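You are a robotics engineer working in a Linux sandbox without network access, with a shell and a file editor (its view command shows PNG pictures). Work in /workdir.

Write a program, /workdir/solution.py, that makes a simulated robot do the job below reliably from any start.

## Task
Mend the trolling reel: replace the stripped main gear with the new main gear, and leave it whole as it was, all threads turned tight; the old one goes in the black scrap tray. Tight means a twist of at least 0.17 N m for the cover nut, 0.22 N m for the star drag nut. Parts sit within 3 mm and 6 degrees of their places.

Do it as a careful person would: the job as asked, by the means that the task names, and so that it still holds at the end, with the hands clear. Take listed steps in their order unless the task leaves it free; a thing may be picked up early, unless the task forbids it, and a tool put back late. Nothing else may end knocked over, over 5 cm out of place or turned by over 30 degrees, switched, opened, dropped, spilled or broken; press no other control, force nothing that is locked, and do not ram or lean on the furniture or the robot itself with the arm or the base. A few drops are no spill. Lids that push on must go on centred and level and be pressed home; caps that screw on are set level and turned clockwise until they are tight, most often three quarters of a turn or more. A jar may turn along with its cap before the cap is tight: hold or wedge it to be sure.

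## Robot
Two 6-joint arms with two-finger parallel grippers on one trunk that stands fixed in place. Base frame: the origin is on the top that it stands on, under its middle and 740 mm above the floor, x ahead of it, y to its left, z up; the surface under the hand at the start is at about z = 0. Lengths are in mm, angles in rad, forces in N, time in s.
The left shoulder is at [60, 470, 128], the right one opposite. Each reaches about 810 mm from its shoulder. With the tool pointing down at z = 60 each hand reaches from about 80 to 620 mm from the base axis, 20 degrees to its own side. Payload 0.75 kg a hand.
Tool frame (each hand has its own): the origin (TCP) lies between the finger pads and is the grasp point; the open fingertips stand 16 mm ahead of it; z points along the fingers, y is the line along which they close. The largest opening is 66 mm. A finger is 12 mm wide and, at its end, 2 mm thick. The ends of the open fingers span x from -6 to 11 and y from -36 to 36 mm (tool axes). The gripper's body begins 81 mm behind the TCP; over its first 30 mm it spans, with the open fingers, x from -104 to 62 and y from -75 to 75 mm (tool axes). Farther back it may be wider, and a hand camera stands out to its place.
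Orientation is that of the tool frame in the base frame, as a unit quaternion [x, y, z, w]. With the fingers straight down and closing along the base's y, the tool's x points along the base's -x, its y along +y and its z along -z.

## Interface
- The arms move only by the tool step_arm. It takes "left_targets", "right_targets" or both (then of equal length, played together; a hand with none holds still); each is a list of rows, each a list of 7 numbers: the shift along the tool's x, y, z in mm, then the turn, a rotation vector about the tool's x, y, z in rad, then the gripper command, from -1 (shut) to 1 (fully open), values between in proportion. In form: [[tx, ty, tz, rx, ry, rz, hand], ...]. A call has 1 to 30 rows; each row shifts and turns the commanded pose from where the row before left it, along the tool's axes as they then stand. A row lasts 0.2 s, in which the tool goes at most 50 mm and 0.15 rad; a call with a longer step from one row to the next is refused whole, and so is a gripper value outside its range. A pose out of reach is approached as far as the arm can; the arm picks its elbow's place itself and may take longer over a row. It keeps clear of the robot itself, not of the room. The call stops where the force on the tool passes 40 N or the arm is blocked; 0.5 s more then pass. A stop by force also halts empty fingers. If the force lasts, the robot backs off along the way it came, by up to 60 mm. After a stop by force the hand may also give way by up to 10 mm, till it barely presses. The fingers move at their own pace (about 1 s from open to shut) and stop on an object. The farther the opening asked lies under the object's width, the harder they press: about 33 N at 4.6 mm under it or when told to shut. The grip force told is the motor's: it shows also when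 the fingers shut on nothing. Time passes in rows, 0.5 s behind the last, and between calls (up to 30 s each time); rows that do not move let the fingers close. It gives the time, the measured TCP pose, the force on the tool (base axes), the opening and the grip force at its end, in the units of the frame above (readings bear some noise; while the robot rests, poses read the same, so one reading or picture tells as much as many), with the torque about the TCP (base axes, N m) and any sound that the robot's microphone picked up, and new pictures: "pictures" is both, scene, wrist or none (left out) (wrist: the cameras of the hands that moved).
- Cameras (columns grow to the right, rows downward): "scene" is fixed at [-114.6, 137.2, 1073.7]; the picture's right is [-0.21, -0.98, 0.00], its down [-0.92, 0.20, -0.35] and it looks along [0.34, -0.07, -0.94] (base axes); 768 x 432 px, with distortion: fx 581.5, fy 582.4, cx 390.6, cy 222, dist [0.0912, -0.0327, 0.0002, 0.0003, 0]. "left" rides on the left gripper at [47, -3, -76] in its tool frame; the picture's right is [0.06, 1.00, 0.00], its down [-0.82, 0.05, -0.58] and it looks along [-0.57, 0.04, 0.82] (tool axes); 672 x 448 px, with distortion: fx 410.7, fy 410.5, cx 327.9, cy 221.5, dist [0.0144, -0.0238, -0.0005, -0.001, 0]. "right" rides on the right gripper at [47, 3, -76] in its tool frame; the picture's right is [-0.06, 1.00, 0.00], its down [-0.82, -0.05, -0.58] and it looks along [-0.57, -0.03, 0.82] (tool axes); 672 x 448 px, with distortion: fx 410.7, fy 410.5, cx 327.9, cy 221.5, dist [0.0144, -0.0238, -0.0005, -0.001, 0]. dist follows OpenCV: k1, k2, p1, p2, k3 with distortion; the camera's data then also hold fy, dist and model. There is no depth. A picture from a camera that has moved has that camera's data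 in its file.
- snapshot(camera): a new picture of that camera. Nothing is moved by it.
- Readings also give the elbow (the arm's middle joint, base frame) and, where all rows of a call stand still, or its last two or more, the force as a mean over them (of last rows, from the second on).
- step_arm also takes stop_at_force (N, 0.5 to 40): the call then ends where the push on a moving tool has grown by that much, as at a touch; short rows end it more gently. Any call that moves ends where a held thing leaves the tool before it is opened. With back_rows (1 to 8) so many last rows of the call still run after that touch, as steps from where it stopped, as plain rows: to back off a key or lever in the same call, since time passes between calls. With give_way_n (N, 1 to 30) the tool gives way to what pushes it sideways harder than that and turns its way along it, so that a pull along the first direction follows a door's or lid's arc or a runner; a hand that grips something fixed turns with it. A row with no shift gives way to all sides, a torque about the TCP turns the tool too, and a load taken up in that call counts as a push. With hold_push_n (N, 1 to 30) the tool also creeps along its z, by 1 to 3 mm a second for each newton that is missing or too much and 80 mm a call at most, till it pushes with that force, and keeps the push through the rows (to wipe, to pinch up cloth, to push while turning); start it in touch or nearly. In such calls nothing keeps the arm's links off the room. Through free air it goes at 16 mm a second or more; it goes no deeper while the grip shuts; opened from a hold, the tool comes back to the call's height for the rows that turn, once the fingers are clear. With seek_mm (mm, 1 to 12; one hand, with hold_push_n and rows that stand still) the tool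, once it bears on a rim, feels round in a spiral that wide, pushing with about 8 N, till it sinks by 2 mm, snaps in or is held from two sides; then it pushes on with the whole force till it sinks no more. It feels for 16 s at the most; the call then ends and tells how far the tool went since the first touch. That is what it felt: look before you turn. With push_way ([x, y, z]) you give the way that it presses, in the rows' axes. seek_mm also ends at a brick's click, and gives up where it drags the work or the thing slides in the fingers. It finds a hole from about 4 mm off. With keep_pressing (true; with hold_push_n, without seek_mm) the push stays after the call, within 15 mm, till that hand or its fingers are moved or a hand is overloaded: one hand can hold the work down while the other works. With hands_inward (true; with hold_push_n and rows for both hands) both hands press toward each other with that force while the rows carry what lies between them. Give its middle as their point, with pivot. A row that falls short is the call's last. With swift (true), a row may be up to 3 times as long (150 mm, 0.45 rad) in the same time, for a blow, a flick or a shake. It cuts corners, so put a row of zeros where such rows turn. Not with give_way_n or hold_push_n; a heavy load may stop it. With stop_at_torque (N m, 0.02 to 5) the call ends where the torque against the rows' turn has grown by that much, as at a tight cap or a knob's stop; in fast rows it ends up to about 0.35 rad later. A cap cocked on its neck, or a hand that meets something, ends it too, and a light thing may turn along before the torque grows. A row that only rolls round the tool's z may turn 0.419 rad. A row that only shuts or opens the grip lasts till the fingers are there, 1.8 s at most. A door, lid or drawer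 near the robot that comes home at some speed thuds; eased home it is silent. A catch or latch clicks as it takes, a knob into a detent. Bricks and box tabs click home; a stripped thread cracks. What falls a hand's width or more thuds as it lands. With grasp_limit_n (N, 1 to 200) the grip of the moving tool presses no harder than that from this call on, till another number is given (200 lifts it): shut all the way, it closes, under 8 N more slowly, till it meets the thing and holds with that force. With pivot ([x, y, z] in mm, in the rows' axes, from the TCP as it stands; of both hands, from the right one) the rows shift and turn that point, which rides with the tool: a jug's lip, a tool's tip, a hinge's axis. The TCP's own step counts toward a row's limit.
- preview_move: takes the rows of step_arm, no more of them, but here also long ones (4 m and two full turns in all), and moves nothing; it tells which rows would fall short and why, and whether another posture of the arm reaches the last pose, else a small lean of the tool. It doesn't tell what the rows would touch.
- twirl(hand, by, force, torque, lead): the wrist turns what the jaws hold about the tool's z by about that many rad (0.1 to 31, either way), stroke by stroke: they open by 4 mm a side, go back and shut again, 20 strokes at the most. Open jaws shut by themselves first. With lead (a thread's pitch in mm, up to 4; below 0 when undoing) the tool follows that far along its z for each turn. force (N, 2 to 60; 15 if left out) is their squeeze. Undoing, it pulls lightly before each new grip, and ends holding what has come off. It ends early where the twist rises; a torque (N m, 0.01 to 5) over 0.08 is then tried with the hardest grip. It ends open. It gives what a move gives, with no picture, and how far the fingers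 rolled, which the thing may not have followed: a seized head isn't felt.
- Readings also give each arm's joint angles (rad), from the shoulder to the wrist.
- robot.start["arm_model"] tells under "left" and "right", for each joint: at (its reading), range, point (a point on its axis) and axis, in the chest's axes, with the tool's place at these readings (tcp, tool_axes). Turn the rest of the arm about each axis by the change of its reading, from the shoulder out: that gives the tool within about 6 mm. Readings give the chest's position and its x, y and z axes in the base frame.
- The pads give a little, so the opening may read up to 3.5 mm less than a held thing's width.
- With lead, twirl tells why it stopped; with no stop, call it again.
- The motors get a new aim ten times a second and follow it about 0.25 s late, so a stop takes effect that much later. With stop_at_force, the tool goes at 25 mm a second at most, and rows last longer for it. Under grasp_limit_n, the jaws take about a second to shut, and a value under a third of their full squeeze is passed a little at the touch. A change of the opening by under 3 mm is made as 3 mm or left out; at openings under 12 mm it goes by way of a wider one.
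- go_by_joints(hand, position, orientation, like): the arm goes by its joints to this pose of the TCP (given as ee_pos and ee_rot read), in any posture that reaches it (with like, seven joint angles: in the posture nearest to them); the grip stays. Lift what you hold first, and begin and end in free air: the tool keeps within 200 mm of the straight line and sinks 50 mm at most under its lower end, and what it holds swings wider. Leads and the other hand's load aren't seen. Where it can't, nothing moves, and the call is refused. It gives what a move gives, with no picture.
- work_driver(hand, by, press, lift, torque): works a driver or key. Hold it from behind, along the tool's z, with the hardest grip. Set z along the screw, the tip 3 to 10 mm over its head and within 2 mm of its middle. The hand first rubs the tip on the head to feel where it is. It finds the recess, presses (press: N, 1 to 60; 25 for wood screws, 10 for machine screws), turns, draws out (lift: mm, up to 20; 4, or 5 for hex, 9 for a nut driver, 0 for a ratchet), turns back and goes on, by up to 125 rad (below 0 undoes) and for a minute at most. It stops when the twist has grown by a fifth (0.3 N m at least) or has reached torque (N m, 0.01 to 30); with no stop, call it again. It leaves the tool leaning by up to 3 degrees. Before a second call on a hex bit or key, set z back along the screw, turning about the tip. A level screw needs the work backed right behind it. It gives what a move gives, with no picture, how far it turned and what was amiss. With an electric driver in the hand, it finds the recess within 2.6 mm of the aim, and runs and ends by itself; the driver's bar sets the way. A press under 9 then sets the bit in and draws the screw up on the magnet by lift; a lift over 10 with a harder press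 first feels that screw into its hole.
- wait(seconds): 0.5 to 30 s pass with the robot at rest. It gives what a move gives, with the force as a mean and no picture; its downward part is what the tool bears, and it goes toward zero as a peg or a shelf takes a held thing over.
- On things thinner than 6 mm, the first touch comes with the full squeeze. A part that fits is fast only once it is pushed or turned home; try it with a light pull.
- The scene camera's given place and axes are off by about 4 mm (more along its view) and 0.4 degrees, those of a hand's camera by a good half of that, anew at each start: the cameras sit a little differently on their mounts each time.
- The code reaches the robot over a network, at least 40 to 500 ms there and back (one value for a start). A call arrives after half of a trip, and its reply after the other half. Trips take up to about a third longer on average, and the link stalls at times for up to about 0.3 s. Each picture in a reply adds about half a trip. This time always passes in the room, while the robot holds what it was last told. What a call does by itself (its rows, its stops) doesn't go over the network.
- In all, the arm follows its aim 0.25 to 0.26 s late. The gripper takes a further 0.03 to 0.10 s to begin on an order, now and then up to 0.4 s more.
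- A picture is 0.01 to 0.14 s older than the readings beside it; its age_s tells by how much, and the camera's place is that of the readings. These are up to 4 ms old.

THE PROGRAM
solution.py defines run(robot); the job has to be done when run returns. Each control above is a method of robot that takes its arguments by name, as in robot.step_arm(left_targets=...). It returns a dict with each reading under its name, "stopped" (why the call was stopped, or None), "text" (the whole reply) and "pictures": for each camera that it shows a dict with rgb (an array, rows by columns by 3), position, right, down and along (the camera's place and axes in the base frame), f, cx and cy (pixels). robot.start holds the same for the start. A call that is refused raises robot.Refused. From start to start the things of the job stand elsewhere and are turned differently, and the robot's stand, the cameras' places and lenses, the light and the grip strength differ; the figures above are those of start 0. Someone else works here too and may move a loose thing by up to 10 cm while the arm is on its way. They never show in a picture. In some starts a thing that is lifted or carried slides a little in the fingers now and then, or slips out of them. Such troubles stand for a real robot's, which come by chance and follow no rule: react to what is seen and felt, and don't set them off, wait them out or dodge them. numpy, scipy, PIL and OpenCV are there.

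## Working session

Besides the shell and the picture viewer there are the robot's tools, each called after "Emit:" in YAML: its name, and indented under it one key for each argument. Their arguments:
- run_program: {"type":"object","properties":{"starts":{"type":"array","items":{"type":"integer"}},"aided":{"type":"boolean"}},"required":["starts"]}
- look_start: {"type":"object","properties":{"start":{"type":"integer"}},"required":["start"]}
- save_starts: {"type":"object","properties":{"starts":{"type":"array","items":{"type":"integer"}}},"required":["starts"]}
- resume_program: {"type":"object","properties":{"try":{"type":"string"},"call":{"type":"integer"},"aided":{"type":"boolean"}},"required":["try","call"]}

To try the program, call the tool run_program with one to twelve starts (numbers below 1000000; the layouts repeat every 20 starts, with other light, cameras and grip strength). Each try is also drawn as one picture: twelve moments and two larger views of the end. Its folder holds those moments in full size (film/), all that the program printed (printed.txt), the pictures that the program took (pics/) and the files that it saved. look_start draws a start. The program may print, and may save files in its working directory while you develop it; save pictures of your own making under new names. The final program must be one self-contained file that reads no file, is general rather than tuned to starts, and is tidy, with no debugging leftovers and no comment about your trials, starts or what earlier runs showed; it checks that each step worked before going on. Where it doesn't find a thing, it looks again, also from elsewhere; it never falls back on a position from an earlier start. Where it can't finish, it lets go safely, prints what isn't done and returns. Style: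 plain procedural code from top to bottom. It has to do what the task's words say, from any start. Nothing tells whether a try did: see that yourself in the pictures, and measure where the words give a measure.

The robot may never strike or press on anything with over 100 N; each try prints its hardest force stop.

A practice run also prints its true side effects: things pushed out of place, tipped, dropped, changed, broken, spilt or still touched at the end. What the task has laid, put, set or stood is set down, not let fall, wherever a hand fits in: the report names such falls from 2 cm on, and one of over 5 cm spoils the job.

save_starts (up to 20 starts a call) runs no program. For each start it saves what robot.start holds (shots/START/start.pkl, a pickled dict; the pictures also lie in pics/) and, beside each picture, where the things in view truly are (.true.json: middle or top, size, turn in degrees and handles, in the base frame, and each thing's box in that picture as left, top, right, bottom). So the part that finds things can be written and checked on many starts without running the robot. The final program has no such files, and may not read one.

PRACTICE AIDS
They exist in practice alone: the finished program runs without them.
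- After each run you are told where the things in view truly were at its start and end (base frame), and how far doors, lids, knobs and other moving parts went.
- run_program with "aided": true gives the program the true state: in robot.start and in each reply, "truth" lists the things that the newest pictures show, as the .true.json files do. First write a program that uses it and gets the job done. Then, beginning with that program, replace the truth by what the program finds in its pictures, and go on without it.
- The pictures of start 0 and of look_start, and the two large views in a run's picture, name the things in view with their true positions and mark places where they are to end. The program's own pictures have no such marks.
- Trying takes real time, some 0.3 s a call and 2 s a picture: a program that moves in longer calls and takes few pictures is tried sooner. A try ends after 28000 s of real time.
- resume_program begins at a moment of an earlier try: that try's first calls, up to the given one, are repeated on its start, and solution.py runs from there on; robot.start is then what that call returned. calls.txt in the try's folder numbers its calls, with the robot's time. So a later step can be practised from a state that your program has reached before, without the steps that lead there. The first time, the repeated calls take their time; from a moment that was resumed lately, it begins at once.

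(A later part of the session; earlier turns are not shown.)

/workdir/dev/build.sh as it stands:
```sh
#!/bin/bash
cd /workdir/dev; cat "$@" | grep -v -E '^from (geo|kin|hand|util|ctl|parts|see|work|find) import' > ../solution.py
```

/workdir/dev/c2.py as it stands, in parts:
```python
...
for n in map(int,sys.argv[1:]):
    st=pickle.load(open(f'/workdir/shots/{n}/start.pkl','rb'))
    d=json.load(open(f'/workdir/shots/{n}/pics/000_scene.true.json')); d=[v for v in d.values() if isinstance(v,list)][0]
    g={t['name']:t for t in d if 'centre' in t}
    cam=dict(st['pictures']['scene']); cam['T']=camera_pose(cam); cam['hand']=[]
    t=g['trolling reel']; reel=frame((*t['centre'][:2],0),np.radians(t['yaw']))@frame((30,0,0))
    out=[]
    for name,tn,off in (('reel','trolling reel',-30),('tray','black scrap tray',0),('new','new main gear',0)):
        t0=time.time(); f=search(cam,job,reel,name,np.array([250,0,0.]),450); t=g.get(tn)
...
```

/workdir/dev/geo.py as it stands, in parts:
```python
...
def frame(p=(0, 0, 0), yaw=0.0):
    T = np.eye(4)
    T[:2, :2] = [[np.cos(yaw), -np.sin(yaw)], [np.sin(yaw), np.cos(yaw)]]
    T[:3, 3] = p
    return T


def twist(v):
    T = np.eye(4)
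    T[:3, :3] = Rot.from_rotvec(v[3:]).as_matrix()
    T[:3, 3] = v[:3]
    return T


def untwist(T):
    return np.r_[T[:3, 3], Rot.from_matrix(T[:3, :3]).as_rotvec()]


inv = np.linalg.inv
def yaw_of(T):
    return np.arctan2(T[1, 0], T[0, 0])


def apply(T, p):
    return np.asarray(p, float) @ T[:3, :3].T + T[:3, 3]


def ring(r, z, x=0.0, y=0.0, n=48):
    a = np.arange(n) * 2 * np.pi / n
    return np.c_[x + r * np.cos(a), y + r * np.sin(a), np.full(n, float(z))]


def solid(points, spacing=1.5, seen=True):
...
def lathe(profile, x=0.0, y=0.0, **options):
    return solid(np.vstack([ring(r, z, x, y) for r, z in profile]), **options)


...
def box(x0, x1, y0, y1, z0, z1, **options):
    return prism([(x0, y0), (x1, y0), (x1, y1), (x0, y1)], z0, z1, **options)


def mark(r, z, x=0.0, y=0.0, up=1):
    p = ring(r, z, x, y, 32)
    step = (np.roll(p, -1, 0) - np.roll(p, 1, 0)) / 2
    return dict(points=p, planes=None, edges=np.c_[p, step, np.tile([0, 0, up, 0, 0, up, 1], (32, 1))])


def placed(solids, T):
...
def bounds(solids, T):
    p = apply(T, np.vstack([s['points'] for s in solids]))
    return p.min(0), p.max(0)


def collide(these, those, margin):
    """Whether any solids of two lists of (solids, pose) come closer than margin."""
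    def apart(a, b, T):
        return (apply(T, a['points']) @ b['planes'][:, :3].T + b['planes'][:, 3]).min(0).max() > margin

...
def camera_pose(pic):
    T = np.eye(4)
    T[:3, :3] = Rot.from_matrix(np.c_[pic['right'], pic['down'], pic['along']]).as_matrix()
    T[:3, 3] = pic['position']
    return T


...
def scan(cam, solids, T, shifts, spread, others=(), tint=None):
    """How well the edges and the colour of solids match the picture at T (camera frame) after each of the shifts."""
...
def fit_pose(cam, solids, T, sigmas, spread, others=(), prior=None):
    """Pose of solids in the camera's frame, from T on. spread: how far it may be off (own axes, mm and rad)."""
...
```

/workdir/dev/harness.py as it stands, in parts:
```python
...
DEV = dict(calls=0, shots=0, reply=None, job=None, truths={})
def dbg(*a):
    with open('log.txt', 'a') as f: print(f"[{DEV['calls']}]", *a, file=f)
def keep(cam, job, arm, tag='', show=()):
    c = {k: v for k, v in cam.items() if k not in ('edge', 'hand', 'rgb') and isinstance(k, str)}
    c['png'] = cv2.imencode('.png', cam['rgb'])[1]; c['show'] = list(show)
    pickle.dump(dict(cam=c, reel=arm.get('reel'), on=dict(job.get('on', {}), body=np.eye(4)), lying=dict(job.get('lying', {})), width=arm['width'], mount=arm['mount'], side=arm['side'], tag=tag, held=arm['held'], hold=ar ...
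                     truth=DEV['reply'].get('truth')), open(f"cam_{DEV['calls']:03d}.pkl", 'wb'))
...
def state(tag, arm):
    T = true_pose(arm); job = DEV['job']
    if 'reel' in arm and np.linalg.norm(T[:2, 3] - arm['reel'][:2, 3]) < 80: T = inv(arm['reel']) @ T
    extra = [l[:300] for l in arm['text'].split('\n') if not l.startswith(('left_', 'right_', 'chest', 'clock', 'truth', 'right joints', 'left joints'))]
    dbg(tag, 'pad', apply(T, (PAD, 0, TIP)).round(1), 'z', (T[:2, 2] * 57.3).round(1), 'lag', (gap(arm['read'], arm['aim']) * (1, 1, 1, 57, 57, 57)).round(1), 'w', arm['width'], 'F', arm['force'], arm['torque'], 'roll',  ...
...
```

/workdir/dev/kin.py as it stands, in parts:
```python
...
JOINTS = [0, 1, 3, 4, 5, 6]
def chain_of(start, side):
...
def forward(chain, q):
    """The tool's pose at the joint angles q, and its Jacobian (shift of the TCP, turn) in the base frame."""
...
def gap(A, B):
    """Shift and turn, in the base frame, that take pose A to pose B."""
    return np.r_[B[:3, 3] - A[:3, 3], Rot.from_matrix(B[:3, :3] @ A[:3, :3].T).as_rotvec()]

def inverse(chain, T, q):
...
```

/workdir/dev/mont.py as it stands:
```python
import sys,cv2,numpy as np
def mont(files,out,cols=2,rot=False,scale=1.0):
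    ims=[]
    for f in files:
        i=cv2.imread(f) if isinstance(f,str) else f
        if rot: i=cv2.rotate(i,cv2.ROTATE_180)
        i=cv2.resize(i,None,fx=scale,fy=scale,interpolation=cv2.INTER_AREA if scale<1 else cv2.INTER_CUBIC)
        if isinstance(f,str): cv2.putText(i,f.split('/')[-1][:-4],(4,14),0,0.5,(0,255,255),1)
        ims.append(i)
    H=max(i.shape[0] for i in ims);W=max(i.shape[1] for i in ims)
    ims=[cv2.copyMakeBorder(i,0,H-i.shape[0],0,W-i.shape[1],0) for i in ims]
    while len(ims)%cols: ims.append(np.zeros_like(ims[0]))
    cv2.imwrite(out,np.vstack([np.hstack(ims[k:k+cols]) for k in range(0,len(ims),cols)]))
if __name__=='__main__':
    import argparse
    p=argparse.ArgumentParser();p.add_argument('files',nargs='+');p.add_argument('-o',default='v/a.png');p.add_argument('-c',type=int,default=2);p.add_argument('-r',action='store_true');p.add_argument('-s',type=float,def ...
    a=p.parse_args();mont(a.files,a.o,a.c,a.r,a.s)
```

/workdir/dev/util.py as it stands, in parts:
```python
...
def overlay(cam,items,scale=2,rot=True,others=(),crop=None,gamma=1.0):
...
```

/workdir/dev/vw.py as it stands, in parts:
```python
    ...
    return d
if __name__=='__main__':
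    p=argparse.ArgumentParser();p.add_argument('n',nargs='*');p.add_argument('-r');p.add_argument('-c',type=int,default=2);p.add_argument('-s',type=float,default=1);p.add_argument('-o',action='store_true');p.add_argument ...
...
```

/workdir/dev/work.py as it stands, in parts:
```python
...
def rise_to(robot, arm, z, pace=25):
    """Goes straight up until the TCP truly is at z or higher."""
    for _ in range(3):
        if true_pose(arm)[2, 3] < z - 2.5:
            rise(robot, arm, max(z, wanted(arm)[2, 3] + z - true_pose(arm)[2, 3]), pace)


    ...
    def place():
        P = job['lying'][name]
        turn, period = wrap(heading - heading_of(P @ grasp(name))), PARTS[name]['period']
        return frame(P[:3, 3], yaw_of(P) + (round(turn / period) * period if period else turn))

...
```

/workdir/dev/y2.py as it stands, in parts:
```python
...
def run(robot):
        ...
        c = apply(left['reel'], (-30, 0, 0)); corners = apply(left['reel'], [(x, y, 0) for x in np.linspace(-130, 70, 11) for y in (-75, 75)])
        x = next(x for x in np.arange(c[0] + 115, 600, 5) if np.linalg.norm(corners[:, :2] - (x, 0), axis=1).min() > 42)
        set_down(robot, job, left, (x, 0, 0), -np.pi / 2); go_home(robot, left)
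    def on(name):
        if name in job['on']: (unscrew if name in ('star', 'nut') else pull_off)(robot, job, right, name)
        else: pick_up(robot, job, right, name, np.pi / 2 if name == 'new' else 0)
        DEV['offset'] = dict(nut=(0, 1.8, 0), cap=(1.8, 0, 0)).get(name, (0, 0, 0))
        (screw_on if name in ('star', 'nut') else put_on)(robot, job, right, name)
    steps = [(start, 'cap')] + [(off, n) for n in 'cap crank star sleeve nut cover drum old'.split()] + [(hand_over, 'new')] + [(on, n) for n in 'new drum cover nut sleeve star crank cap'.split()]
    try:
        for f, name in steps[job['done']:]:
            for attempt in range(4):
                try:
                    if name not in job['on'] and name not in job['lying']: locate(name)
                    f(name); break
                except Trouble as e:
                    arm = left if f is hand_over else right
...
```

```bash
cd /workdir/dev && cat > hand.py <<'E'
from geo import *


# ---------------------------------------------------------------- the hand

OPEN = 66.0
TIP, PAD = 17.7, 3.7  # the middle of the fingertips lies at x = PAD, z = TIP in the tool's frame


def fingertip(s):
    """The edges of a finger's end that the hand's camera sees. s: 1 or -1, the finger's side."""
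    piece = solid([(x, s * y, 16.0) for x in (-0.3, 9.7) for y in (-0.1, 1.47)]
                  + [(x, s * y, -12.35) for x, y in ((15.8, 2.75), (-10.65, 2.75), (15.2, 14.1), (-8.6, 14.1))], 1.0)
    e = piece['edges']
    faint = (e[:, 0] > 8.4) & (e[:, 2] < 15) & (np.abs(e[:, 4]) < 0.2 * np.abs(e[:, 5]))
    return dict(piece, planes=None, edges=e[(e[:, 2] > -11) & ~faint])


def finger(s):
    blade = solid([(x, s * y, 16.6) for x in (-1.0, 10.4) for y in (-0.6, 2.2)]
                  + [(x, s * y, -55) for x, y in ((31.4, 6), (-26.6, 6), (25.4, 34), (-22.6, 34))], seen=False)
    root = solid([(x, s * y, z) for x, z in ((32.4, -52), (37.4, -59), (37.4, -72), (11.4, -72), (11.4, -52)) for y in (4, 27)], seen=False)
    return [blade, root]


FINGERS = {s: finger(s) for s in (1, -1)}
HOUSING = [box(-108, 66, -79, 79, -245, -77, seen=False), box(30, 66, -25, 25, -81, -66, seen=False)]


def finger_items(T, width):
    return [(FINGERS[s], T @ frame((0, s * width / 2, 0))) for s in (1, -1)]


def fingertips(width):
    return [piece for s in (1, -1) for piece in placed([fingertip(s)], frame((0, s * width / 2, 0)))]
E
cat > parts.py <<'E'
from geo import *


# ---------------------------------------------------------------- the reel and its parts
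# The reel's frame stands on the table under the main shaft; the small threaded stub is at x = -40.
# A part's own frame lies on its underside, on the shaft that goes through it.

TURN = 2 * np.pi
PITCH, THREAD = 1.25, 8.0
SHAFT_TOP, STUB_TOP = 192.0, 143.8


def egg(z):
    return np.vstack([ring(52.2, z, -40, n=64), ring(36.2, z, n=64)])


def knob(x):
    return lathe([(8.6, 10), (10, 14.7), (10, 31.9), (7.1, 35.9)], x)


def part(seat, tips, width, opening, spot, across=0.0, period=None, tight=None, pinches=None, spins=np.arange(12) * TURN / 12):
    """seat: its place on the reel. tips: the fingertips' height over its underside when it is held from above.
    width, opening: of the fingers, on it and round it. spot: where it is laid aside. across: the hand's turn against it.
    period: the turn after which it looks the same. tight: the twist that it needs and the twist to aim at.
    pinches, spins: the (x, z, width) at which, and the turns of the hand with which, it can be taken aslant."""
    return dict(seat=frame(seat), tips=tips, width=width, opening=opening, spot=np.array([*spot, 0.0]), across=across, period=period,
                tight=tight, pinches=pinches or [(0, tips + 5.5, width)], spins=spins)


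GEAR_PINCHES = [(0, 15, 25.2), (0, 4, 54)]
PARTS = dict(
    cap=part((0, 0, 180), 3.5, 17.6, 34, (240, -550)),
    crank=part((0, 0, 170), 2, 21, 38, (285, -625), period=np.pi, pinches=[(46.5, 24, 19), (-46.5, 24, 19)], spins=(np.pi / 2, -np.pi / 2)),
    star=part((0, 0, 158), 3, 37, 66, (270, -465), period=np.pi / 3, tight=(0.22, 0.40), spins=np.arange(6) * TURN / 6),
    sleeve=part((0, 0, 142), 3.5, 16.4, 34, (290, -550)),
    nut=part((-40, 0, 130), 15.5, 22.6, 33, (340, -550), tight=(0.17, 0.30)),
    cover=part((0, 0, 92), 41, 41, 53, (445, -590), across=-np.pi / 2, period=TURN),
    drum=part((0, 0, 114), 2.5, 36.6, 54, (345, -465)),
    old=part((0, 0, 96), 10.5, 25.2, 42, (420, -480), pinches=GEAR_PINCHES),
    new=part((0, 0, 96), 10.5, 25.2, 42, (420, -480), pinches=GEAR_PINCHES))
TITLES = dict(reel='reel', tray='scrap tray', cap='crank cap', crank='crank', star='star drag nut', sleeve='spacer sleeve',
              nut='cover nut', cover='side cover', drum='drag drum', old='stripped gear', new='new gear')

STAR_ARM = solid([(x, s * y, z) for x, y in ((0, 5.6), (26.1, 3.3), (28, 0.1)) for s in (1, -1) for z in (1.8, 11.2)])
CRANK_BAR = solid(np.vstack([ring(r, z, x) for z in (0.9, 9.6) for r, x in ((11.2, 0), (7.1, 48.2), (7.1, -48.2))]))
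TRAY_WALL = box(66, 70, -67, 67, 0, 30, spacing=3)
GEAR = [lathe([(26.8, 0), (26.8, 8)], seen=False), lathe([(13, 8), (13, 18)]), mark(5.65, 18.05)]
SHAPES = dict(
    reel=[box(-130, 70, -75, 75, 0, 21.1, spacing=3), box(-118, -99, -25.7, 25.7, 21.1, 71.1, spacing=3),
          solid(np.vstack([egg(84.5), egg(92)]), spacing=2), lathe([(51.4, 21.1), (51.4, 31.7)], -40),
          lathe([(42, 31.7), (42, 84.5)], -40, seen=False), lathe([(3, 170), (3, 190), (1.9, 192)]), lathe([(3.95, 92), (3.95, 170)]),
          lathe([(2.9, 108), (2.9, 142.6), (2.1, 143.8)], -40), lathe([(12, 92), (12, 108)], -40, seen=False)],
    old=GEAR, new=GEAR,
    drum=[lathe([(19, 0), (19, 10)]), mark(5.7, 10.05), mark(5.7, -0.05, up=-1)],
    cover=[solid(np.vstack([egg(0), egg(38)]), spacing=2), lathe([(21, 38), (21, 50)]), mark(4.8, 50.05), mark(4.1, 38.05, -40)],
    nut=[lathe([(7.6, 0), (7.6, 15)]), lathe([(12, 15), (12, 25)]), mark(3.2, 25.05), mark(3.2, -0.05, up=-1)],
    sleeve=[lathe([(9, 0), (9, 16)]), mark(4.85, 16.05), mark(4.85, -0.05, up=-1)],
    star=[s for k in range(6) for s in placed([STAR_ARM], frame(yaw=k * TURN / 6))] + [lathe([(12, 0), (12, 12)]), mark(4.1, 12.05)],
    crank=[knob(46.5), knob(-46.5), CRANK_BAR, mark(4.3, 9.65)],
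    cap=[lathe([(9.5, 0), (9.5, 14.4), (9.2, 16.5), (2, 18)])],
    tray=[box(-66, 66, -66, 66, 0, 4, spacing=3)] + [s for k in range(4) for s in placed([TRAY_WALL], frame(yaw=k * TURN / 4))])
# From afar a gear's teeth blur into a rim.
FAR_GEAR = [lathe([(27, 0), (27, 8)]), *GEAR[1:], mark(5.65, -0.05, up=-1)]
FAR_SHAPES = dict(SHAPES, old=FAR_GEAR, new=FAR_GEAR)
# The space behind the reel where the leaflet stands, from the middle of the reel's block.
LEAFLET = [solid([(x, y, z) for x, z in ((178, 0), (275, 265), (460, 265), (460, 0)) for y in (-345, 200)], seen=False)]

RED, BLUE = ((-20, .42, .15), (12, 1, 1)), ((205, .6, .15), (235, 1, 1))
GOLD, BROWN = ((36, .45, .15), (58, 1, 1)), ((16, .33, .15), (36, .7, 1))
GREY, SILVER, DARK = ((-60, 0, 0), (300, .3, 1)), ((-60, 0, .35), (300, .25, 1)), ((-60, 0, 0), (300, .3, .6))
# Each thing's colour, and the ways it can lie: its tilt, and the turn after which it then looks the same, in degrees.
LOOKS = dict(
    reel=(None, {0: 360}), tray=(DARK, {0: 90}), cap=(RED, {0: 0, 90: 360, 180: 0}), crank=(GREY, {0: 180, 93: 360, 180: 180}),
    star=(GOLD, {0: 60}), sleeve=(BLUE, {0: 0, 90: 180}), nut=(SILVER, {0: 0, 82: 360, 180: 0}), cover=(DARK, {0: 360}),
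    drum=(RED, {0: 0, 90: 180}), old=(BROWN, {0: 0, 90: 360, 180: 0}), new=(GOLD, {0: 0, 90: 360, 180: 0}))


def reel_shape(job, without=None):
    """The reel with the parts that are on it now."""
    return SHAPES['reel'] + [s for name, T in job['on'].items() if name != without for s in placed(SHAPES[name], T)]


def shaft_top(name):
    return STUB_TOP if name == 'nut' else SHAFT_TOP
E
cat > ctl.py <<'E'
from geo import *
from kin import *
from hand import *
from parts import *


# ---------------------------------------------------------------- moving an arm

DOWN = np.diag([-1.0, 1, -1, 1])
ERROR_WEIGHTS = np.array([2, 2, 1, 80, 80, 80])
JOINT_WEIGHTS = np.array([60, 200, 40, 60, 60, 30])


class Trouble(Exception):
    """A step did not work out."""


def down(p, heading):
    """The tool at p with the fingers straight down and its camera looking toward heading."""
    return frame(p, heading) @ DOWN


def raised(T, z):
    return frame((0, 0, z)) @ T


def backed(T, z):
    return T @ frame((0, 0, -z))


def heading_of(T):
    return np.arctan2(-T[0, 1], T[1, 1])


def lean_of(T):
    return np.arccos(np.clip(-T[2, 2], -1, 1))


def wrap(angle, period=TURN):
    return (angle + period / 2) % period - period / 2


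def note(arm, reply):
    side = arm['side']
    arm['read'] = np.eye(4)
    arm['read'][:3, :3], arm['read'][:3, 3] = Rot.from_quat(reply[side + '_ee_rot']).as_matrix(), reply[side + '_ee_pos']
    arm['q'] = inverse(arm['chain'], arm['read'], np.array(reply[side + '_joint angles'])[JOINTS])
    arm['width'] = reply[side + '_grip_width']
    arm['force'], arm['torque'] = np.array(reply[side + '_wrist_force']), np.array(reply[side + '_wrist_torque'])
    arm['stopped'], arm['text'] = reply['stopped'], reply['text']
    arm['snapped'] |= 'heard: snap' in reply['text']


def new_arm(robot, side):
    """The state of one arm.
    errors: what its joints' readings and its tool frame are off by; doubt: the covariance of these and of the reel's place.
    droop, slack, trim, way: by how much the joints trail their command, and which way they last turned.
    held, hold, span: the part in the fingers, its pose in the tool's frame and its width. mount: the camera on the tool."""
    arm = dict(side=side, chain=chain_of(robot.start, side), errors=np.zeros(12), reel=None, calibrated=False,
               grip=OPEN, opening=OPEN, held=None, snapped=False,
               doubt=np.diag(np.r_[[0.025] * 6, .5, .5, 2, .004, .004, .004, 10, 10, 1, .1] ** 2),
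               droop=np.array([0, -0.012, -0.002, 0, 0, 0]), trim=np.zeros(6), way=np.zeros(6),
               slack=np.array([0.0025, 0.01, 0.0045, 0.002, 0.002, 0.002]))
    note(arm, robot.start)
    arm['aim'], arm['goal'], arm['shoulder'] = arm['read'], arm['q'], arm['chain']['points'][1]
    cam = dict(robot.start['pictures'][side])
    given = inv(camera_pose(cam)) @ arm['read']
    tool, score, _ = fit_pose(cam, fingertips(arm['width']), given, [16, 12, 10, 8, 6, 4, 3, 2, 1.5, 1, 1], [3, 3, 3, .003, .003, .003])
    dbg('mount', side, round(score, 2), untwist(inv(given) @ tool))  #D
    arm['mount'], arm['given mount'] = inv(tool), inv(given)
    return arm


def true_pose(arm, q=None, errors=None):
    errors = arm['errors'] if errors is None else errors
    return forward(arm['chain'], (arm['q'] if q is None else q) + errors[:6])[0] @ twist(errors[6:])


def wanted(arm):
    return true_pose(arm, arm['goal'])


def joints_for(arm, T, near):
    """The angles that the motors read when the tool truly is at T."""
    return inverse(arm['chain'], T @ inv(twist(arm['errors'][6:])), near + arm['errors'][:6]) - arm['errors'][:6]


def bearing(arm, p):
    return np.arctan2(p[1] - arm['shoulder'][1], p[0] - arm['shoulder'][0])


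def posture(arm, T):
    """Joint angles for T with the elbow up, or None where the arm can't take that pose with ease."""
    wrist = backed(T, 200)[:3, 3]
    if not 170 < np.linalg.norm((wrist - arm['shoulder'])[:2]) < 640:
        return None
    way = bearing(arm, wrist)
    q = joints_for(arm, T, np.array([way, 0.1, 1.4, 0, 1.6, wrap(way - heading_of(T))]))
    q[5] = wrap(q[5])
    low, high = arm['chain']['range'].T
    easy = (q > low + 0.12).all() and (q < high - 0.12).all() and q[2] > 0.4 and q[4] > 0.35 and abs(q[3]) < 1.4
    return q if easy and np.abs(gap(true_pose(arm, q), T)).max() < 0.01 else None


def within_reach(arm, T, most=300):
    """T, drawn toward the shoulder as far as needed, or None."""
    way = bearing(arm, T[:3, 3])
    for back in range(0, most, 3):
        near = frame((-back * np.cos(way), -back * np.sin(way), 0)) @ T
        if posture(arm, near) is not None:
            return near
    return None


def line(A, B, pace):
    """Poses on the straight way from A to B, at most pace apart."""
    step = gap(A, B)
    n = int(max(np.linalg.norm(step[:3]) / pace, np.linalg.norm(step[3:]) / 0.12)) + 1
    poses = [twist(step * k / n) for k in range(1, n + 1)]
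    for P in poses:
        P[:3, :3], P[:3, 3] = P[:3, :3] @ A[:3, :3], P[:3, 3] + A[:3, 3]
    return poses


def check_hold(arm):
    if arm['held'] and (arm['width'] < arm['span'] - 4 or 'left the tool' in (arm['stopped'] or '')):
        name, arm['held'] = arm['held'], None
        raise Trouble('the %s has slipped from the fingers' % TITLES[name])


def play(robot, arm, aims, **options):
    """Sends the commanded poses as rows. Tells whether all of them ran."""
    grip = np.clip(2 * arm['grip'] / OPEN - 1, -1, 1)
    rows = [[float(v) for v in (*untwist(inv(A) @ B), grip)] for A, B in zip([arm['aim']] + aims, aims)]
    for k in range(0, len(rows), 30):
        note(arm, robot.step_arm(**{arm['side'] + '_targets': rows[k:k + 30]}, **options))
        done = not arm['stopped'] and 'out of reach' not in arm['text']
        if done:
            arm['aim'] = aims[:k + 30][-1].copy()
        else:
            state('STOP', arm)  #D
            arm['aim'], arm['goal'], arm['way'] = arm['read'], arm['q'], np.zeros(6)
        check_hold(arm)
        if not done:
            return False
    return True


def command(arm, q):
    """The pose to command so that the joints come to rest at q."""
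    return forward(arm['chain'], q + arm['droop'] + arm['trim'] + arm['way'] * arm['slack'])[0]


def anchor(robot, arm):
    """Takes the strain out of the arm and makes the commanded pose known again."""
    arm['way'], arm['goal'] = np.zeros(6), arm['q']
    T = command(arm, arm['q'])
    note(arm, robot.go_by_joints(hand=arm['side'], position=T[:3, 3].tolist(), orientation=Rot.from_matrix(T[:3, :3]).as_quat().tolist(),
                                 like=np.insert(arm['q'], 2, 0).tolist()))
    arm['aim'] = T


def follow(robot, arm, poses, **options):
    """Leads the tool through true poses, allowing for the joints' droop and slack."""
    aims, turning = [arm['aim']], arm['q']
    for T in poses:
        q = arm['goal'] = joints_for(arm, T, arm['goal'])
        arm['way'] = np.where(np.abs(q - turning) > 0.002, np.sign(q - turning), arm['way'])
        turning = turning + arm['way'] * np.maximum((q - turning) * arm['way'], 0)
        aim = command(arm, q)
        step = gap(aims[-1], aim)
        aims += [aim] if max(np.linalg.norm(step[:3]) / 49, np.linalg.norm(step[3:]) / 0.149) < 1 else line(aims[-1], aim, 40)
    return play(robot, arm, aims[1:], **options)


def settle(robot, arm, T, within):
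    """Trims the command until the tool is that close to T, or gets no closer."""
    for n in range(15):
        arm['trim'] = np.clip(arm['trim'] + 0.7 * (arm['goal'] - arm['q']) * np.abs(arm['way']), -0.045, 0.045)
        error = gap(true_pose(arm), T)
        if np.linalg.norm(error * (1, 1, 0.5, 35, 35, 25)) < within * (1 + 0.05 * n) or n == 14:
            break
        J = forward(arm['chain'], arm['q'])[1] * ERROR_WEIGHTS[:, None]
        step = np.linalg.solve(J.T @ J + np.diag(JOINT_WEIGHTS ** 2), J.T @ (error * ERROR_WEIGHTS))
        arm['goal'], arm['way'] = arm['q'] + step, np.sign(step) * (np.abs(step) > 0.0008)
        if not play(robot, arm, line(arm['aim'], command(arm, arm['goal']), 40)):
            raise Trouble('the %s hand has met something' % arm['side'])
    arm['goal'], arm['way'] = arm['q'], np.zeros(6)
    dbg('settle', n, error * (1, 1, 1, 57, 57, 57))  #D


def try_move(robot, arm, T, pace):
    """Takes the tool along a straight line to T, or as near as it reaches. Tells whether it wasn't stopped."""
    T = within_reach(arm, T)
    if T is None:
        raise Trouble('a place is out of reach')
    start, turn = wanted(arm)[:3, 3], posture(arm, T) - arm['goal']
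    way = T[:3, 3] - start
    n = int(max(np.linalg.norm(way) / pace, np.linalg.norm(turn[[0, 3, 5]]) / 0.13, np.linalg.norm(gap(wanted(arm), T)[3:]) / 0.13)) + 1
    poses = [true_pose(arm, arm['goal'] + turn * k / n) for k in range(n + 1)]
    for k, P in enumerate(poses):
        P[:3, 3] = start + way * k / n
    if np.linalg.norm(way) > 60:
        arm['trim'] = arm['trim'] * (1, 0, 0, 1, 0, 1)
    return follow(robot, arm, poses[1:-1] + line(poses[-2], T, min(pace, 12)))


def move(robot, arm, T, within=None, pace=35):
    if not try_move(robot, arm, T, pace):
        raise Trouble('the %s hand was stopped on its way' % arm['side'])
    if within:
        settle(robot, arm, within_reach(arm, T), within)


def rise(robot, arm, by, pace):
    try_move(robot, arm, raised(wanted(arm), by), pace)


def rise_to(robot, arm, z, pace=25):
    """Goes straight up until the TCP truly is at z or higher."""
    for _ in range(4):
        if true_pose(arm)[2, 3] > z - 2.5:
            return
        rise(robot, arm, z - min(wanted(arm)[2, 3], true_pose(arm)[2, 3]), pace)
    if true_pose(arm)[2, 3] < z - 6:
        raise Trouble('the %s hand is held down' % arm['side'])


def step_down(robot, arm, by):
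    """Goes down by one step. Tells whether the tool has come to bear on something."""
    z = arm['read'][2, 3]
    done = follow(robot, arm, line(wanted(arm), raised(wanted(arm), -by), 3))
    state('lower', arm)  #D
    return not done or arm['force'][2] > 8 and z - arm['read'][2, 3] < 0.8 * by or arm['force'][2] > 12


def feel_slack(robot, arm):
    """Nods the shoulder to measure how far it trails either way."""
    q, lags = arm['goal'], []
    for ends in ((0, -0.06), (-0.06, 0)):
        poses = [forward(arm['chain'], q + np.eye(6)[1] * a)[0] for a in np.linspace(*ends, 12)]
        play(robot, arm, line(arm['aim'], poses[0], 40) + poses[1:])
        lags.append(q[1] + ends[1] - arm['q'][1])
    arm['droop'][1], arm['slack'][1], arm['trim'][1] = np.mean(lags), max(0.45 * (lags[1] - lags[0]), 0), 0
    dbg('slack', np.multiply(lags, 1000))  #D


def set_grip(robot, arm, width):
    arm['grip'] = width
    play(robot, arm, [arm['aim']])


def roll(robot, arm, by):
    """Rolls the open hand quickly about the middle of its pads."""
    n = int(abs(by) / 0.4) + 1
    turns = [frame((PAD, 0, 0), by * k / n) @ frame((-PAD, 0, 0)) for k in range(1, n + 1)]
    start = wanted(arm)
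    for D in turns[::3] + turns[-1:]:
        arm['goal'] = joints_for(arm, start @ D, arm['goal'])
    arm['way'] = np.zeros(6)
    play(robot, arm, [arm['aim'] @ D for D in turns])


def screw(robot, arm, hold, by, rest=0, **options):
    """Turns the hand clockwise about the upright axis of a part at hold, and follows the thread."""
    start = wanted(arm)
    axis = frame(apply(start, hold[:3, 3]))
    angles = np.r_[np.linspace(0, by, int(abs(by) / 0.13) + 2)[1:], [by] * rest]
    return follow(robot, arm, [axis @ frame((0, 0, -PITCH * a / TURN), -a) @ inv(axis) @ start for a in angles], **options)
E
cat > see.py <<'E'
from ctl import *


# ---------------------------------------------------------------- seeing things where they are expected

REEL_TOP = frame((0, 0, 150))
WIDE = (10, 10, 8, 8, 6, 6, 4, 4, 3, 3, 2, 2)
NEAR = (6, 6, 4, 3, 3, 2, 2, 1.5, 1.5)


def look(robot, arm):
    """A picture from the hand, with the camera's true pose and what the fingers and their load hide."""
    cam = dict(robot.snapshot(camera=arm['side'])['pictures'][arm['side']])
    cam['q'] = inverse(arm['chain'], camera_pose(cam) @ inv(arm['given mount']), arm['q'])
    cam['T'] = true_pose(arm, cam['q']) @ arm['mount']
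    cam['fingers'] = finger_items(inv(arm['mount']), arm['width'])
    cam['hand'] = cam['fingers'] + ([(SHAPES[arm['held']], inv(arm['mount']) @ arm['hold'])] if arm['held'] else [])
    return cam


def grid(reach, step, heights=(0,)):
    """Level shifts of up to reach, at each of the heights."""
    a = np.arange(-(reach // step), reach // step + 1) * step
    shifts = np.stack(np.meshgrid(a, a, heights), -1).reshape(-1, 3).astype(float)
    return shifts[np.hypot(shifts[:, 0], shifts[:, 1]) <= reach]


def best_match(cam, solids, P, shifts, turns, others, tint=None):
    """The pose P (base frame), shifted and turned about the upright so that it suits the picture best."""
    view = inv(cam['T'])
    turned = [frame(P[:3, 3], turn) @ frame(-P[:3, 3]) @ P for turn in turns]
    scores = [scan(cam, solids, view @ Q, shifts @ view[:3, :3].T, 3, others, tint) for Q in turned]
    k, i = np.unravel_index(np.argmax(scores), np.shape(scores))
    return frame(shifts[i]) @ turned[k]


def learn(arm, q, seen, H, moved):
    """Kalman step on the arm's joint and tool errors and the reel's place, from the reel's top seen in the camera's frame.
    moved: how far the reel may have gone since the last look. Tells whether what was seen is credible."""
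    def miss(x):
        R = arm['reel'] @ frame(x[12:15], x[15]) @ REEL_TOP
        return untwist(inv(seen) @ inv(true_pose(arm, q, x[:12]) @ arm['mount']) @ R)

    P = arm['doubt'] + np.diag(np.r_[np.zeros(12), moved, moved, min(moved / 3, 0.7), moved / 80] ** 2)
    x = np.r_[arm['errors'], 0, 0, 0, 0]
    r = miss(x)
    J = np.transpose([(miss(x + 1e-4 * d) - r) / 1e-4 for d in np.eye(16)])
    S = inv(J @ P @ J.T + inv(H) + np.diag(np.square([.3, .3, .3, .003, .003, .003])))
    dbg('surprise', round(r @ S @ r, 1))  #D
    if r @ S @ r > 60:
        return False
    K = P @ J.T @ S
    x -= K @ r
    arm['doubt'] = P - K @ J @ P
    arm['errors'], arm['reel'] = x[:12], arm['reel'] @ frame(x[12:15], x[15])
    return True


def see_reel(robot, job, arm, name=None, moved=1.5):
    """Fits the reel in a new picture, and then by itself the named part on it. Tells whether they were there."""
    cam = look(robot, arm)
    view, top = inv(cam['T']), arm['reel'] @ REEL_TOP
    solids = placed(reel_shape(job, name), inv(REEL_TOP))
    others = cam['hand'] + ([(SHAPES[name], view @ arm['reel'] @ job['on'][name])] if name else [])
    spread = [8, 8, 8, .05, .05, .05]
    seen, score, H = fit_pose(cam, solids, view @ top, NEAR, spread, others)
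    dbg('see', name, 0, round(score, 2), untwist(inv(view @ top) @ seen) * (1, 1, 1, 57, 57, 57))  #D
    if moved > 5 or score < 0.7 and not arm['held']:
        guess = best_match(cam, solids, top, grid(24 + moved, 2.0), (-0.1, -0.05, 0, 0.05, 0.1), others)
        other = fit_pose(cam, solids, view @ guess, WIDE, spread, others)
        dbg('see', name, 24, round(other[1], 2), untwist(inv(view @ top) @ other[0]) * (1, 1, 1, 57, 57, 57))  #D
        if other[1] > score + 0.01:
            (seen, score, H), moved = other, max(moved, 12)
    found = score > 0.63 and learn(arm, cam['q'], seen, H, moved)
    cam['T'] = true_pose(arm, cam['q']) @ arm['mount']
    found = found and (not name or see_fitted(job, arm, cam, name))
    keep(cam, job, arm)  #D
    return found


def see_fitted(job, arm, cam, name):
    """Finds how high on its shaft a part sits and how it is turned."""
    view, period = inv(cam['T']), PARTS[name]['period']
    others = cam['hand'] + [(reel_shape(job, name), view @ arm['reel'])]
    turns = np.arange(-period / 2, period / 2, 0.04) if period and name != 'cover' else (0,)
    guess = best_match(cam, SHAPES[name], arm['reel'] @ job['on'][name], grid(0, 1, np.arange(-4.5, 4.6, 0.75)), turns, others)
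    seen, score, _ = fit_pose(cam, SHAPES[name], view @ guess, NEAR, [0.3, 0.3, 2, 0.01, 0.01, 0.05 if period else 0.001], others)
    P = inv(arm['reel']) @ cam['T'] @ seen
    dbg('fitted', name, round(score, 2), untwist(inv(PARTS[name]['seat']) @ P) * (1, 1, 1, 57, 57, 57))  #D
    if score > 0.6:
        job['on'][name] = frame((*PARTS[name]['seat'][:2, 3], P[2, 3]), yaw_of(P))
    return score > 0.6


def check_reel(robot, job, arm, name):
    """Makes sure that a part is on its shaft; if it isn't, it counts as lost."""
    if not (see_reel(robot, job, arm, name) or see_reel(robot, job, arm, name)):
        job['last'][name] = (arm['reel'] @ job['on'].pop(name))[:3, 3]
        raise Trouble('the %s is not seen on the reel' % TITLES[name])


def seated(job, name):
    """Tells whether a part was seen at the height of its seat, which is then taken for exact."""
    P, seat = job['on'][name], PARTS[name]['seat']
    if abs(P[2, 3] - seat[2, 3]) > 4.5:
        return False
    job['on'][name] = frame(seat[:3, 3], yaw_of(P))
    return True


def see_held(robot, arm):
    """Finds how the part sits in the fingers, in which it may have slid."""
    cam, name = look(robot, arm), arm['held']
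    tool, P = inv(arm['mount']), true_pose(arm, cam['q']) @ arm['hold']
    slid = best_match(cam, SHAPES[name], P, grid(0, 1, np.arange(-9, 4, 0.75)), (0,), cam['fingers'])
    solids = placed(SHAPES[name], arm['hold'])
    seen, score, _ = fit_pose(cam, solids, tool, NEAR, [0.25, 0.2, 0.4, .003, .005, .01], cam['fingers'])
    other, match, _ = fit_pose(cam, solids, inv(cam['T']) @ slid @ inv(arm['hold']), NEAR, [0.25, 0.2, 1.5, .003, .03, .01], cam['fingers'])
    dbg('held', name, round(score, 2), untwist(inv(tool) @ seen) * (1, 1, 1, 57, 57, 57), 'MOVED' if match > score + 0.05 else '', round(match, 2), untwist(inv(tool) @ other) * (1, 1, 1, 57, 57, 57))  #D
    if match > score + 0.05:
        seen, score = other, match
    if score > 0.6:
        arm['hold'] = inv(tool) @ seen @ arm['hold']
    keep(cam, DEV['job'], arm, 'held', [(name, tool @ arm['hold'])])  #D


def fit_lying(cam, solids, P, others, tilt):
    """Fits a thing that lies at about P and may be tilted by that much more. Gives its pose (base frame) and how well it fits."""
    M = frame(np.mean(bounds(solids, P), 0))
    seen, score, _ = fit_pose(cam, placed(solids, inv(M) @ P), inv(cam['T']) @ M, NEAR, [8, 8, 1 + 15 * tilt, tilt, tilt, 0.1], others)
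    return cam['T'] @ seen @ inv(M) @ P, score


def levelled(P):
    """P, set exactly upright if it nearly is."""
    return frame(P[:3, 3], yaw_of(P)) if P[2, 2] > 0.97 else P


def see_lying(robot, job, arm, name, reach):
    """Fits a thing within reach of where it is thought to lie; if it isn't there, it counts as lost. Tells how far off it was."""
    cam, P = look(robot, arm), job['lying'].pop(name)
    job['last'][name], view, upright = P[:3, 3], inv(cam['T']), P[2, 2] > 0.97
    others = cam['hand'] + [(solids, view @ T) for solids, T in things(job, arm)]
    turns = (0,) if upright and LOOKS[name][1][0] == 0 else (-0.1, 0, 0.1)
    guess = best_match(cam, SHAPES[name], P, grid(reach, 1.5), turns, cam['hand'], LOOKS[name][0])
    Q, score = fit_lying(cam, SHAPES[name], guess, others, 0.005 if upright else 0.08)
    dbg('part', name, round(score, 2), gap(P, Q) * (1, 1, 1, 57, 57, 57), Q[:3, 3])  #D
    keep(cam, job, arm, 'part', [(name, view @ Q)])  #D
    if score < 0.62:
        raise Trouble('the %s is not where it was' % TITLES[name])
    job['lying'][name] = levelled(Q)
    return np.linalg.norm((Q - P)[:2, 3])


def things(job, arm, without=None):
    """All that is known to stand on the table, as (solids, pose)."""
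    lying = [(SHAPES[name], P) for name, P in job['lying'].items() if name != without]
    return [(reel_shape(job), arm['reel'])] + lying
E
cat > plan.py <<'E'
from see import *


# ---------------------------------------------------------------- choosing grips, places and ways

LEANS = np.radians(np.arange(-35, 50))  # how far the hand can lean over the table; above 0 with its camera on the low side


def grasp(name, turn=0.0):
    """The tool's pose in the frame of a part that it holds from straight above."""
    return down((0, 0, PARTS[name]['tips']), np.pi + PARTS[name]['across'] + turn) @ frame((-PAD, 0, -TIP))


def overhang(arm):
    """How far the fingers, or what they hold, reach below the TCP."""
    T = wanted(arm)
    return max(TIP, T[2, 3] - bounds(SHAPES[arm['held']], T @ arm['hold'])[0][2]) if arm['held'] else TIP


def over_reel(job, arm):
    """The height at which the TCP passes over the reel."""
    return (218.0 if 'crank' in job['on'] else 205.0) + overhang(arm)


def by_reel(arm, points, lean=0.0):
    room = (200 if arm['held'] == 'cover' else 165) + 150 * np.sin(lean)
    return np.linalg.norm(points[..., :2] - arm['reel'][:2, 3], axis=-1) < room


def above(job, arm, T):
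    """T, raised to where the hand is free to move and turn."""
    z = over_reel(job, arm) if by_reel(arm, T[:3, 3], lean_of(T)) else 65 + overhang(arm)
    return raised(T, max(0, z + 20 * (lean_of(T) > 0.2) - T[2, 3]))


def travel(robot, job, arm, T):
    """Goes to T, as low as the things on the way allow, and upright between the two ends."""
    if lean_of(wanted(arm)) > 0.2:
        rise_to(robot, arm, above(job, arm, wanted(arm))[2, 3])
        move(robot, arm, down(wanted(arm)[:3, 3], heading_of(wanted(arm))))
    start, end = wanted(arm), above(job, arm, T)
    path = np.linspace(start[:3, 3], end[:3, 3], 41)
    near = by_reel(arm, path)
    if np.linalg.norm((end - start)[:2, 3]) > 25 or lean_of(T) > 0.2:
        rise_to(robot, arm, over_reel(job, arm) if near.any() else 65 + overhang(arm))
        if near.any() and not near[-1]:
            move(robot, arm, down((*path[near][-1, :2], wanted(arm)[2, 3]), heading_of(T)))
        if lean_of(T) > 0.2:
            move(robot, arm, down(end[:3, 3], heading_of(T)))
        if end[2, 3] > T[2, 3] + 4:
            move(robot, arm, end)
    move(robot, arm, T)


def go_home(robot, arm):
    home = down((300, arm['shoulder'][1], 300), 0)
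    if np.abs(gap(wanted(arm), home)).max() > 1:
        rise_to(robot, arm, 245)
        move(robot, arm, home)


def has_room(job, arm, T, width, margin, without=None):
    """Whether the hand, open that far and with what it holds, can come down to T and leave it, upward or backward."""
    def hits(P):
        load = [(SHAPES[arm['held']], raised(P, 2) @ arm['hold'])] if arm['held'] else []
        return collide(finger_items(P, width) + [(HOUSING, P)] + load, obstacles, margin)

    obstacles = things(job, arm, without) + job['barred']
    for low in (T, backed(T, 55)) if lean_of(T) > 0.2 else (T,):
        if hits(low) or posture(arm, low) is None:
            return False
        top = within_reach(arm, above(job, arm, low), 30 if lean_of(T) > 0.2 else 120)
        if top is None or any(hits(P) for P in line(low, top, 30)):
            return False
    return True


def grips(arm, name, P):
    """Ways to grip a part that lies at P: its pose, the tool's pose in its frame, the width, and whether that is the straight grip.
    The straight grips come first, then those from which the part is most easily stood up."""
    part = PARTS[name]
    if P[2, 2] > 0.97:
        best = bearing(arm, P[:3, 3]) - heading_of(P @ grasp(name))
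        turns = np.arange(0, TURN - 0.01, part['period']) if part['period'] else best + np.arange(24) * TURN / 24
        for turn in sorted(turns, key=lambda a: abs(wrap(a - best))):
            yield P @ frame(yaw=turn), grasp(name), part['width'], True
    for pitch in sorted(np.radians(np.arange(-180, 180, 3)), key=lambda a: max(-a / LEANS[-1], -a / LEANS[0])):
        for (x, z, width), spin in product(part['pinches'], part['spins']):
            G = down((x, 0, z), spin) @ twist([0, 0, 0, 0, pitch, 0]) @ frame((-PAD, 0, 4.5 - TIP))
            T = P @ G
            if T[2, 2] < 0 and abs(T[2, 1]) < 0.25 and LEANS[0] <= np.arcsin(-T[2, 0]) <= LEANS[-1]:
                yield P, G, width, False


def choose_grip(job, arm, name):
    """The first of the grips for which there is room, with the fingers' opening for it, or None."""
    for P, G, width, straight in grips(arm, name, job['lying'][name]):
        opening = min(OPEN, PARTS[name]['opening'] - PARTS[name]['width'] + width)
        hand = finger_items(P @ G, opening) + [(HOUSING, P @ G)]
        lowest = min(bounds(solids, T)[0][2] for solids, T in hand)
        if lowest > bounds(SHAPES[name], P)[0][2] + 0.5 and not collide(hand, [(SHAPES[name], P)], 0.5) \
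                and has_room(job, arm, P @ G, opening, 2, name):
            return dict(P=P, G=G, width=width, opening=opening, straight=straight)
    return None


def placing(arm, T, spot):
    """The tool, turned like T, where the part that it holds rests with its middle over spot."""
    low, high = bounds(SHAPES[arm['held']], T @ arm['hold'])
    return frame(spot - (*(low + high)[:2] / 2, low[2])) @ T


def choose_place(job, arm, spot, reach, margin):
    """The tool's pose and the free place, within reach of spot, at which to set the held part down: upright if the grip
    allows it, else on its side with its top toward the arm. The place is one that the right hand can get at."""
    name, right = arm['held'], job['right']
    leaned = [DOWN @ twist([0, 0, 0, 0, -lean, 0]) for lean in LEANS]
    tilts = np.arccos(np.clip([(T @ arm['hold'])[2, 2] for T in leaned], -1, 1))
    for rest in (0, np.pi / 2, np.pi):
        k = np.argmin(np.abs(tilts - rest) + 0.1 * np.abs(LEANS))
        if abs(tilts[k] - rest) > 0.24:
            continue
        P = leaned[k] @ arm['hold']
        way = np.arctan2(-P[1, 2], -P[0, 2]) if rest == np.pi / 2 else heading_of(P @ grasp(name))
        for p in spot + sorted(grid(reach, 15), key=np.linalg.norm):
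            if abs(p[1]) < 660 and posture(right, down(p + (0, 0, 75), bearing(right, p))) is not None:
                for turn in sorted(np.arange(-3, 4) * 0.4, key=abs):
                    T = placing(arm, frame(yaw=bearing(arm, p) - way + turn) @ leaned[k], p)
                    if has_room(job, arm, T, OPEN if margin > 2 else arm['opening'], margin):
                        return T, p
    raise Trouble('there is no room to set the %s down' % TITLES[name])
E
cat > c4.py <<'E'
from vw import *
import ctl; ctl.dbg=lambda *a:None
from plan import *
import time
class R: pass
def mkjob(n):
    r=R(); r.start=pickle.load(open(f'/workdir/shots/{n}/start.pkl','rb'))
    d=json.load(open(f'/workdir/shots/{n}/pics/000_scene.true.json')); d=[v for v in d.values() if isinstance(v,list)][0]
    g={t['name']:t for t in d if 'centre' in t}; F=lambda t,z=0:frame((*t['centre'][:2],z),np.radians(t['yaw']))
    job=dict(on={n:p['seat'] for n,p in PARTS.items() if n!='new'},lying=dict(tray=F(g['black scrap tray'])),last={},right=new_arm(r,'right'),left=new_arm(r,'left'))
    for s in('left','right'): job[s]['reel']=F(g['trolling reel'])@frame((30,0,0))
    job['barred']=[(LEAFLET,frame((*g['trolling reel']['centre'][:2],0)))]; job['new']=F(g['new main gear'],4)
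    return job
def at(arm,T): arm['q']=arm['goal']=posture(arm,within_reach(arm,T))
def take(job,arm,name,g):
    at(arm,g['P']@g['G']); arm['held'],arm['hold'],arm['opening']=name,inv(g['G']),g['opening']; job['lying'].pop(name,0)
def put(job,arm,spot,reach,margin):
    T,p=choose_place(job,arm,spot,reach,margin); name=arm['held']; job['lying'][name]=levelled(T@arm['hold']); arm['held']=None; return T,p
if __name__=='__main__':
  for n in range(20):
    job=mkjob(n); r,l=job['right'],job['left']; out=[]; t0=time.time()
    for name in 'cap crank star sleeve nut cover drum old'.split():
        take(job,r,name,dict(P=r['reel']@job['on'].pop(name),G=grasp(name),opening=PARTS[name]['opening']))
        s=PARTS[name]['spot'] if name!='old' else job['lying']['tray'][:3,3]+(0,0,4)
        T,p=put(job,r,s,*((150,8) if name!='old' else (20,1)))
        tn=wrap(heading_of(T)-bearing(r,p))
        if np.abs(p-s).max()>0 or abs(tn)>.01: out.append((name,(p-s)[:2].tolist(),round(float(tn),1)))
    job['lying']['new']=job['new']; assert choose_grip(job,r,'new') is None or print('right reaches') is None
    g=choose_grip(job,l,'new'); out.append((g['straight'],round(float(wrap(heading_of(g['P']@g['G'])-bearing(l,g['P'][:3,3]))),1))); take(job,l,'new',g)
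    c=apply(l['reel'],(-30,0,0)); s=np.array([c[0]+115,0,0]); T,p=put(job,l,s,250,8); out.append(('hand',(p-c)[:2].round().tolist(),round(float(heading_of(T)),1)))
    for name in 'new drum cover nut sleeve star crank cap'.split():
        g=choose_grip(job,r,name); tn=wrap(heading_of(g['P']@g['G'])-bearing(r,g['P'][:3,3]))
        if not g['straight'] or abs(tn)>.05: out.append((name,g['straight'],round(float(tn),1)))
        del job['lying'][name]; job['on'][name]=PARTS[name]['seat']
    print(n,*out,'%.0fs'%(time.time()-t0),flush=True)
E
sed -i 's/(geo|kin|hand|util|ctl|parts|see|work|find)/(geo|kin|hand|util|ctl|parts|see|work|find|plan)/' build.sh; timeout 550 python3 c4.py
```

```text
0 ('sleeve', [0.0, 0.0], 0.8) (True, 0.0) ('hand', [-80.0, -91.0], -2.2) ('new', True, 0.8) ('cover', True, 0.1) 3s
right reaches
1 ('sleeve', [0.0, 0.0], 0.8) ('drum', [-30.0, -30.0], -0.8) (True, 0.0) ('hand', [100.0, 109.0], -2.3) ('new', True, 0.3) ('drum', True, -0.5) ('cover', True, 0.1) 1s
right reaches
2 ('star', [0.0, 0.0], -0.4) ('sleeve', [0.0, 0.0], 0.8) ('drum', [0.0, -15.0], 0.0) (True, 0.0) ('hand', [55.0, 133.0], -2.0) ('cover', True, 0.1) ('star', True, -0.4) 1s
3 ('sleeve', [0.0, 0.0], 0.8) (True, 0.0) ('hand', [-5.0, -146.0], -1.4) ('new', True, -1.3) ('cover', True, 0.1) 3sTraceback (most recent call last):
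  File "/workdir/dev/c4.py", line 30, in <module>
    c=apply(l['reel'],(-30,0,0)); s=np.array([c[0]+115,0,0]); T,p=put(job,l,s,250,8); out.append(('hand',(p-c)[:2].round().tolist(),round(float(heading_of(T)),1)))
                                                                  ~~~^^^^^^^^^^^^^^^
  File "/workdir/dev/c4.py", line 18, in put
    T,p=choose_place(job,arm,spot,reach,margin); name=arm['held']; job['lying'][name]=levelled(T@arm['hold']); arm['held']=None; return T,p
        ~~~~~~~~~~~~^^^^^^^^^^^^^^^^^^^^^^^^^^^
  File "/workdir/dev/plan.py", line 131, in choose_place
    raise Trouble('there is no room to set the %s down' % TITLES[name])
ctl.Trouble: there is no room to set the new gear down
```

```bash
cd /workdir/dev && sed -i 's/HOUSING = .*/HOUSING = [box(-105, 63, -76, 76, -245, -79, seen=False), box(30, 64, -25, 25, -81, -66, seen=False)]/' hand.py && python3 - <<'E'
s=open('plan.py').read()
s=s.replace("sorted(np.arange(-3, 4) * 0.4, key=abs)","sorted(np.arange(-6, 7) * 0.2, key=abs)").replace("OPEN if margin > 2 else arm['opening'], margin","arm['opening'], margin")
open('plan.py','w').write(s)
s=open('c4.py').read()
s=s.replace("(150,8)","(150,7)").replace("250,8)","250,7)").replace("; assert choose_grip(job,r,'new') is None or print('right reaches') is None","")
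open('c4.py','w').write(s)
E
python3 - <<'E'
from c4 import *
job=mkjob(4); r=job['right']
for z in (25,75,150,230,285):
    print(z,[d for d in range(150,700,5) if posture(r,down((60+d,-470,z),0)) is not None][::-1][0],[d for d in range(100,700,5) if posture(r,down((60+d,-470,z),0)) is not None][0])
E
timeout 550 python3 c4.py
```

```text
25 590 170
75 580 170
150 560 170
230 520 170
285 480 170
0 (True, 0.0) ('hand', [-80.0, -91.0], -2.2) ('new', True, 0.8) ('cover', True, 0.1) 4s
1 ('drum', [-30.0, -30.0], -0.4) (True, 0.0) ('hand', [115.0, 109.0], -2.0) ('new', True, 0.3) ('drum', True, -0.5) ('cover', True, 0.1) 1s
2 ('star', [0.0, 0.0], -0.2) ('drum', [0.0, -15.0], 0.0) (True, 0.0) ('hand', [130.0, -2.0], -1.5) ('new', True, 0.5) ('cover', True, 0.1) ('star', True, -0.2) 1s
3 (True, 0.0) ('hand', [115.0, -41.0], -1.7) ('new', True, 0.3) ('cover', True, 0.1) 0s
4 (True, 0.0) ('hand', [115.0, -25.0], -1.7) ('new', False, 0.4) ('cover', True, 0.1) 0s
5 ('star', [0.0, 0.0], -0.6) ('drum', [-15.0, -30.0], -1.2) (True, 0.0) ('hand', [130.0, 35.0], -1.5) ('new', True, 0.5) ('cover', True, 0.1) ('star', True, -0.6) 1s
6 (True, 0.0) ('hand', [115.0, -22.0], -1.7) ('new', True, 0.3) ('cover', True, 0.1) 0sTraceback (most recent call last):
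  File "/workdir/dev/c4.py", line 30, in <module>
    c=apply(l['reel'],(-30,0,0)); s=np.array([c[0]+115,0,0]); T,p=put(job,l,s,250,7); out.append(('hand',(p-c)[:2].round().tolist(),round(float(heading_of(T)),1)))
                                                                  ~~~^^^^^^^^^^^^^^^
  File "/workdir/dev/c4.py", line 18, in put
    T,p=choose_place(job,arm,spot,reach,margin); name=arm['held']; job['lying'][name]=levelled(T@arm['hold']); arm['held']=None; return T,p
        ~~~~~~~~~~~~^^^^^^^^^^^^^^^^^^^^^^^^^^^
  File "/workdir/dev/plan.py", line 131, in choose_place
    raise Trouble('there is no room to set the %s down' % TITLES[name])
ctl.Trouble: there is no room to set the new gear down
```

```bash
cd /workdir/dev && python3 - <<'E'
from c4 import *
from mont import mont
ims=[]
for n in (3,7,9,13):
    st=pickle.load(open(f'/workdir/shots/{n}/start.pkl','rb')); cam=dict(st['pictures']['scene'])
    d=json.load(open(f'/workdir/shots/{n}/pics/000_scene.true.json')); d=[v for v in d.values() if isinstance(v,list)][0]
    t=[t for t in d if t['name']=='gear change leaflet'][0]; P=frame((*t['centre'][:2],0),np.radians(t['yaw']+90))
    S=[solid([(x,y,z) for x,z in((-96.5,0),(96.5,0),(90,265)) for y in(-210,210)],spacing=6)]
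    b=t['box']; ims.append(overlay(cam,[(S,inv(camera_pose(cam))@P)],2,rot=False,crop=(max(b[0]-20,0),max(b[1]-10,0),max(b[0]-20,0)+300,max(b[1]-10,0)+230)))
mont(ims,'/workdir/v/a.png',2)
m=[]
for n in range(20):
    d=json.load(open(f'/workdir/shots/{n}/pics/000_scene.true.json')); d=[v for v in d.values() if isinstance(v,list)][0]
    g={t['name']:t for t in d if 'centre' in t}
    if 'gear change leaflet' in g:
        t=g['gear change leaflet']; P=frame((*t['centre'][:2],0),np.radians(t['yaw']+90)); c=apply(P,[(-96.5,-210,0),(-96.5,210,0)]); r=g['trolling reel']['centre']
        m.append([round(np.interp(y,c[:,1],c[:,0])-r[0]) for y in(-400,0,200)])
print(np.array(m).T)
E
```

```text
[[220 250 229 182 213 162 187 209 229 200 208 210 229 238 249 226 228 229 246]
 [201 250 260 205 230 187 203 219 218 225 212 236 207 243 258 226 218 234 246]
 [198 250 273 218 242 198 209 224 214 229 215 246 193 245 264 226 213 236 246]]
```

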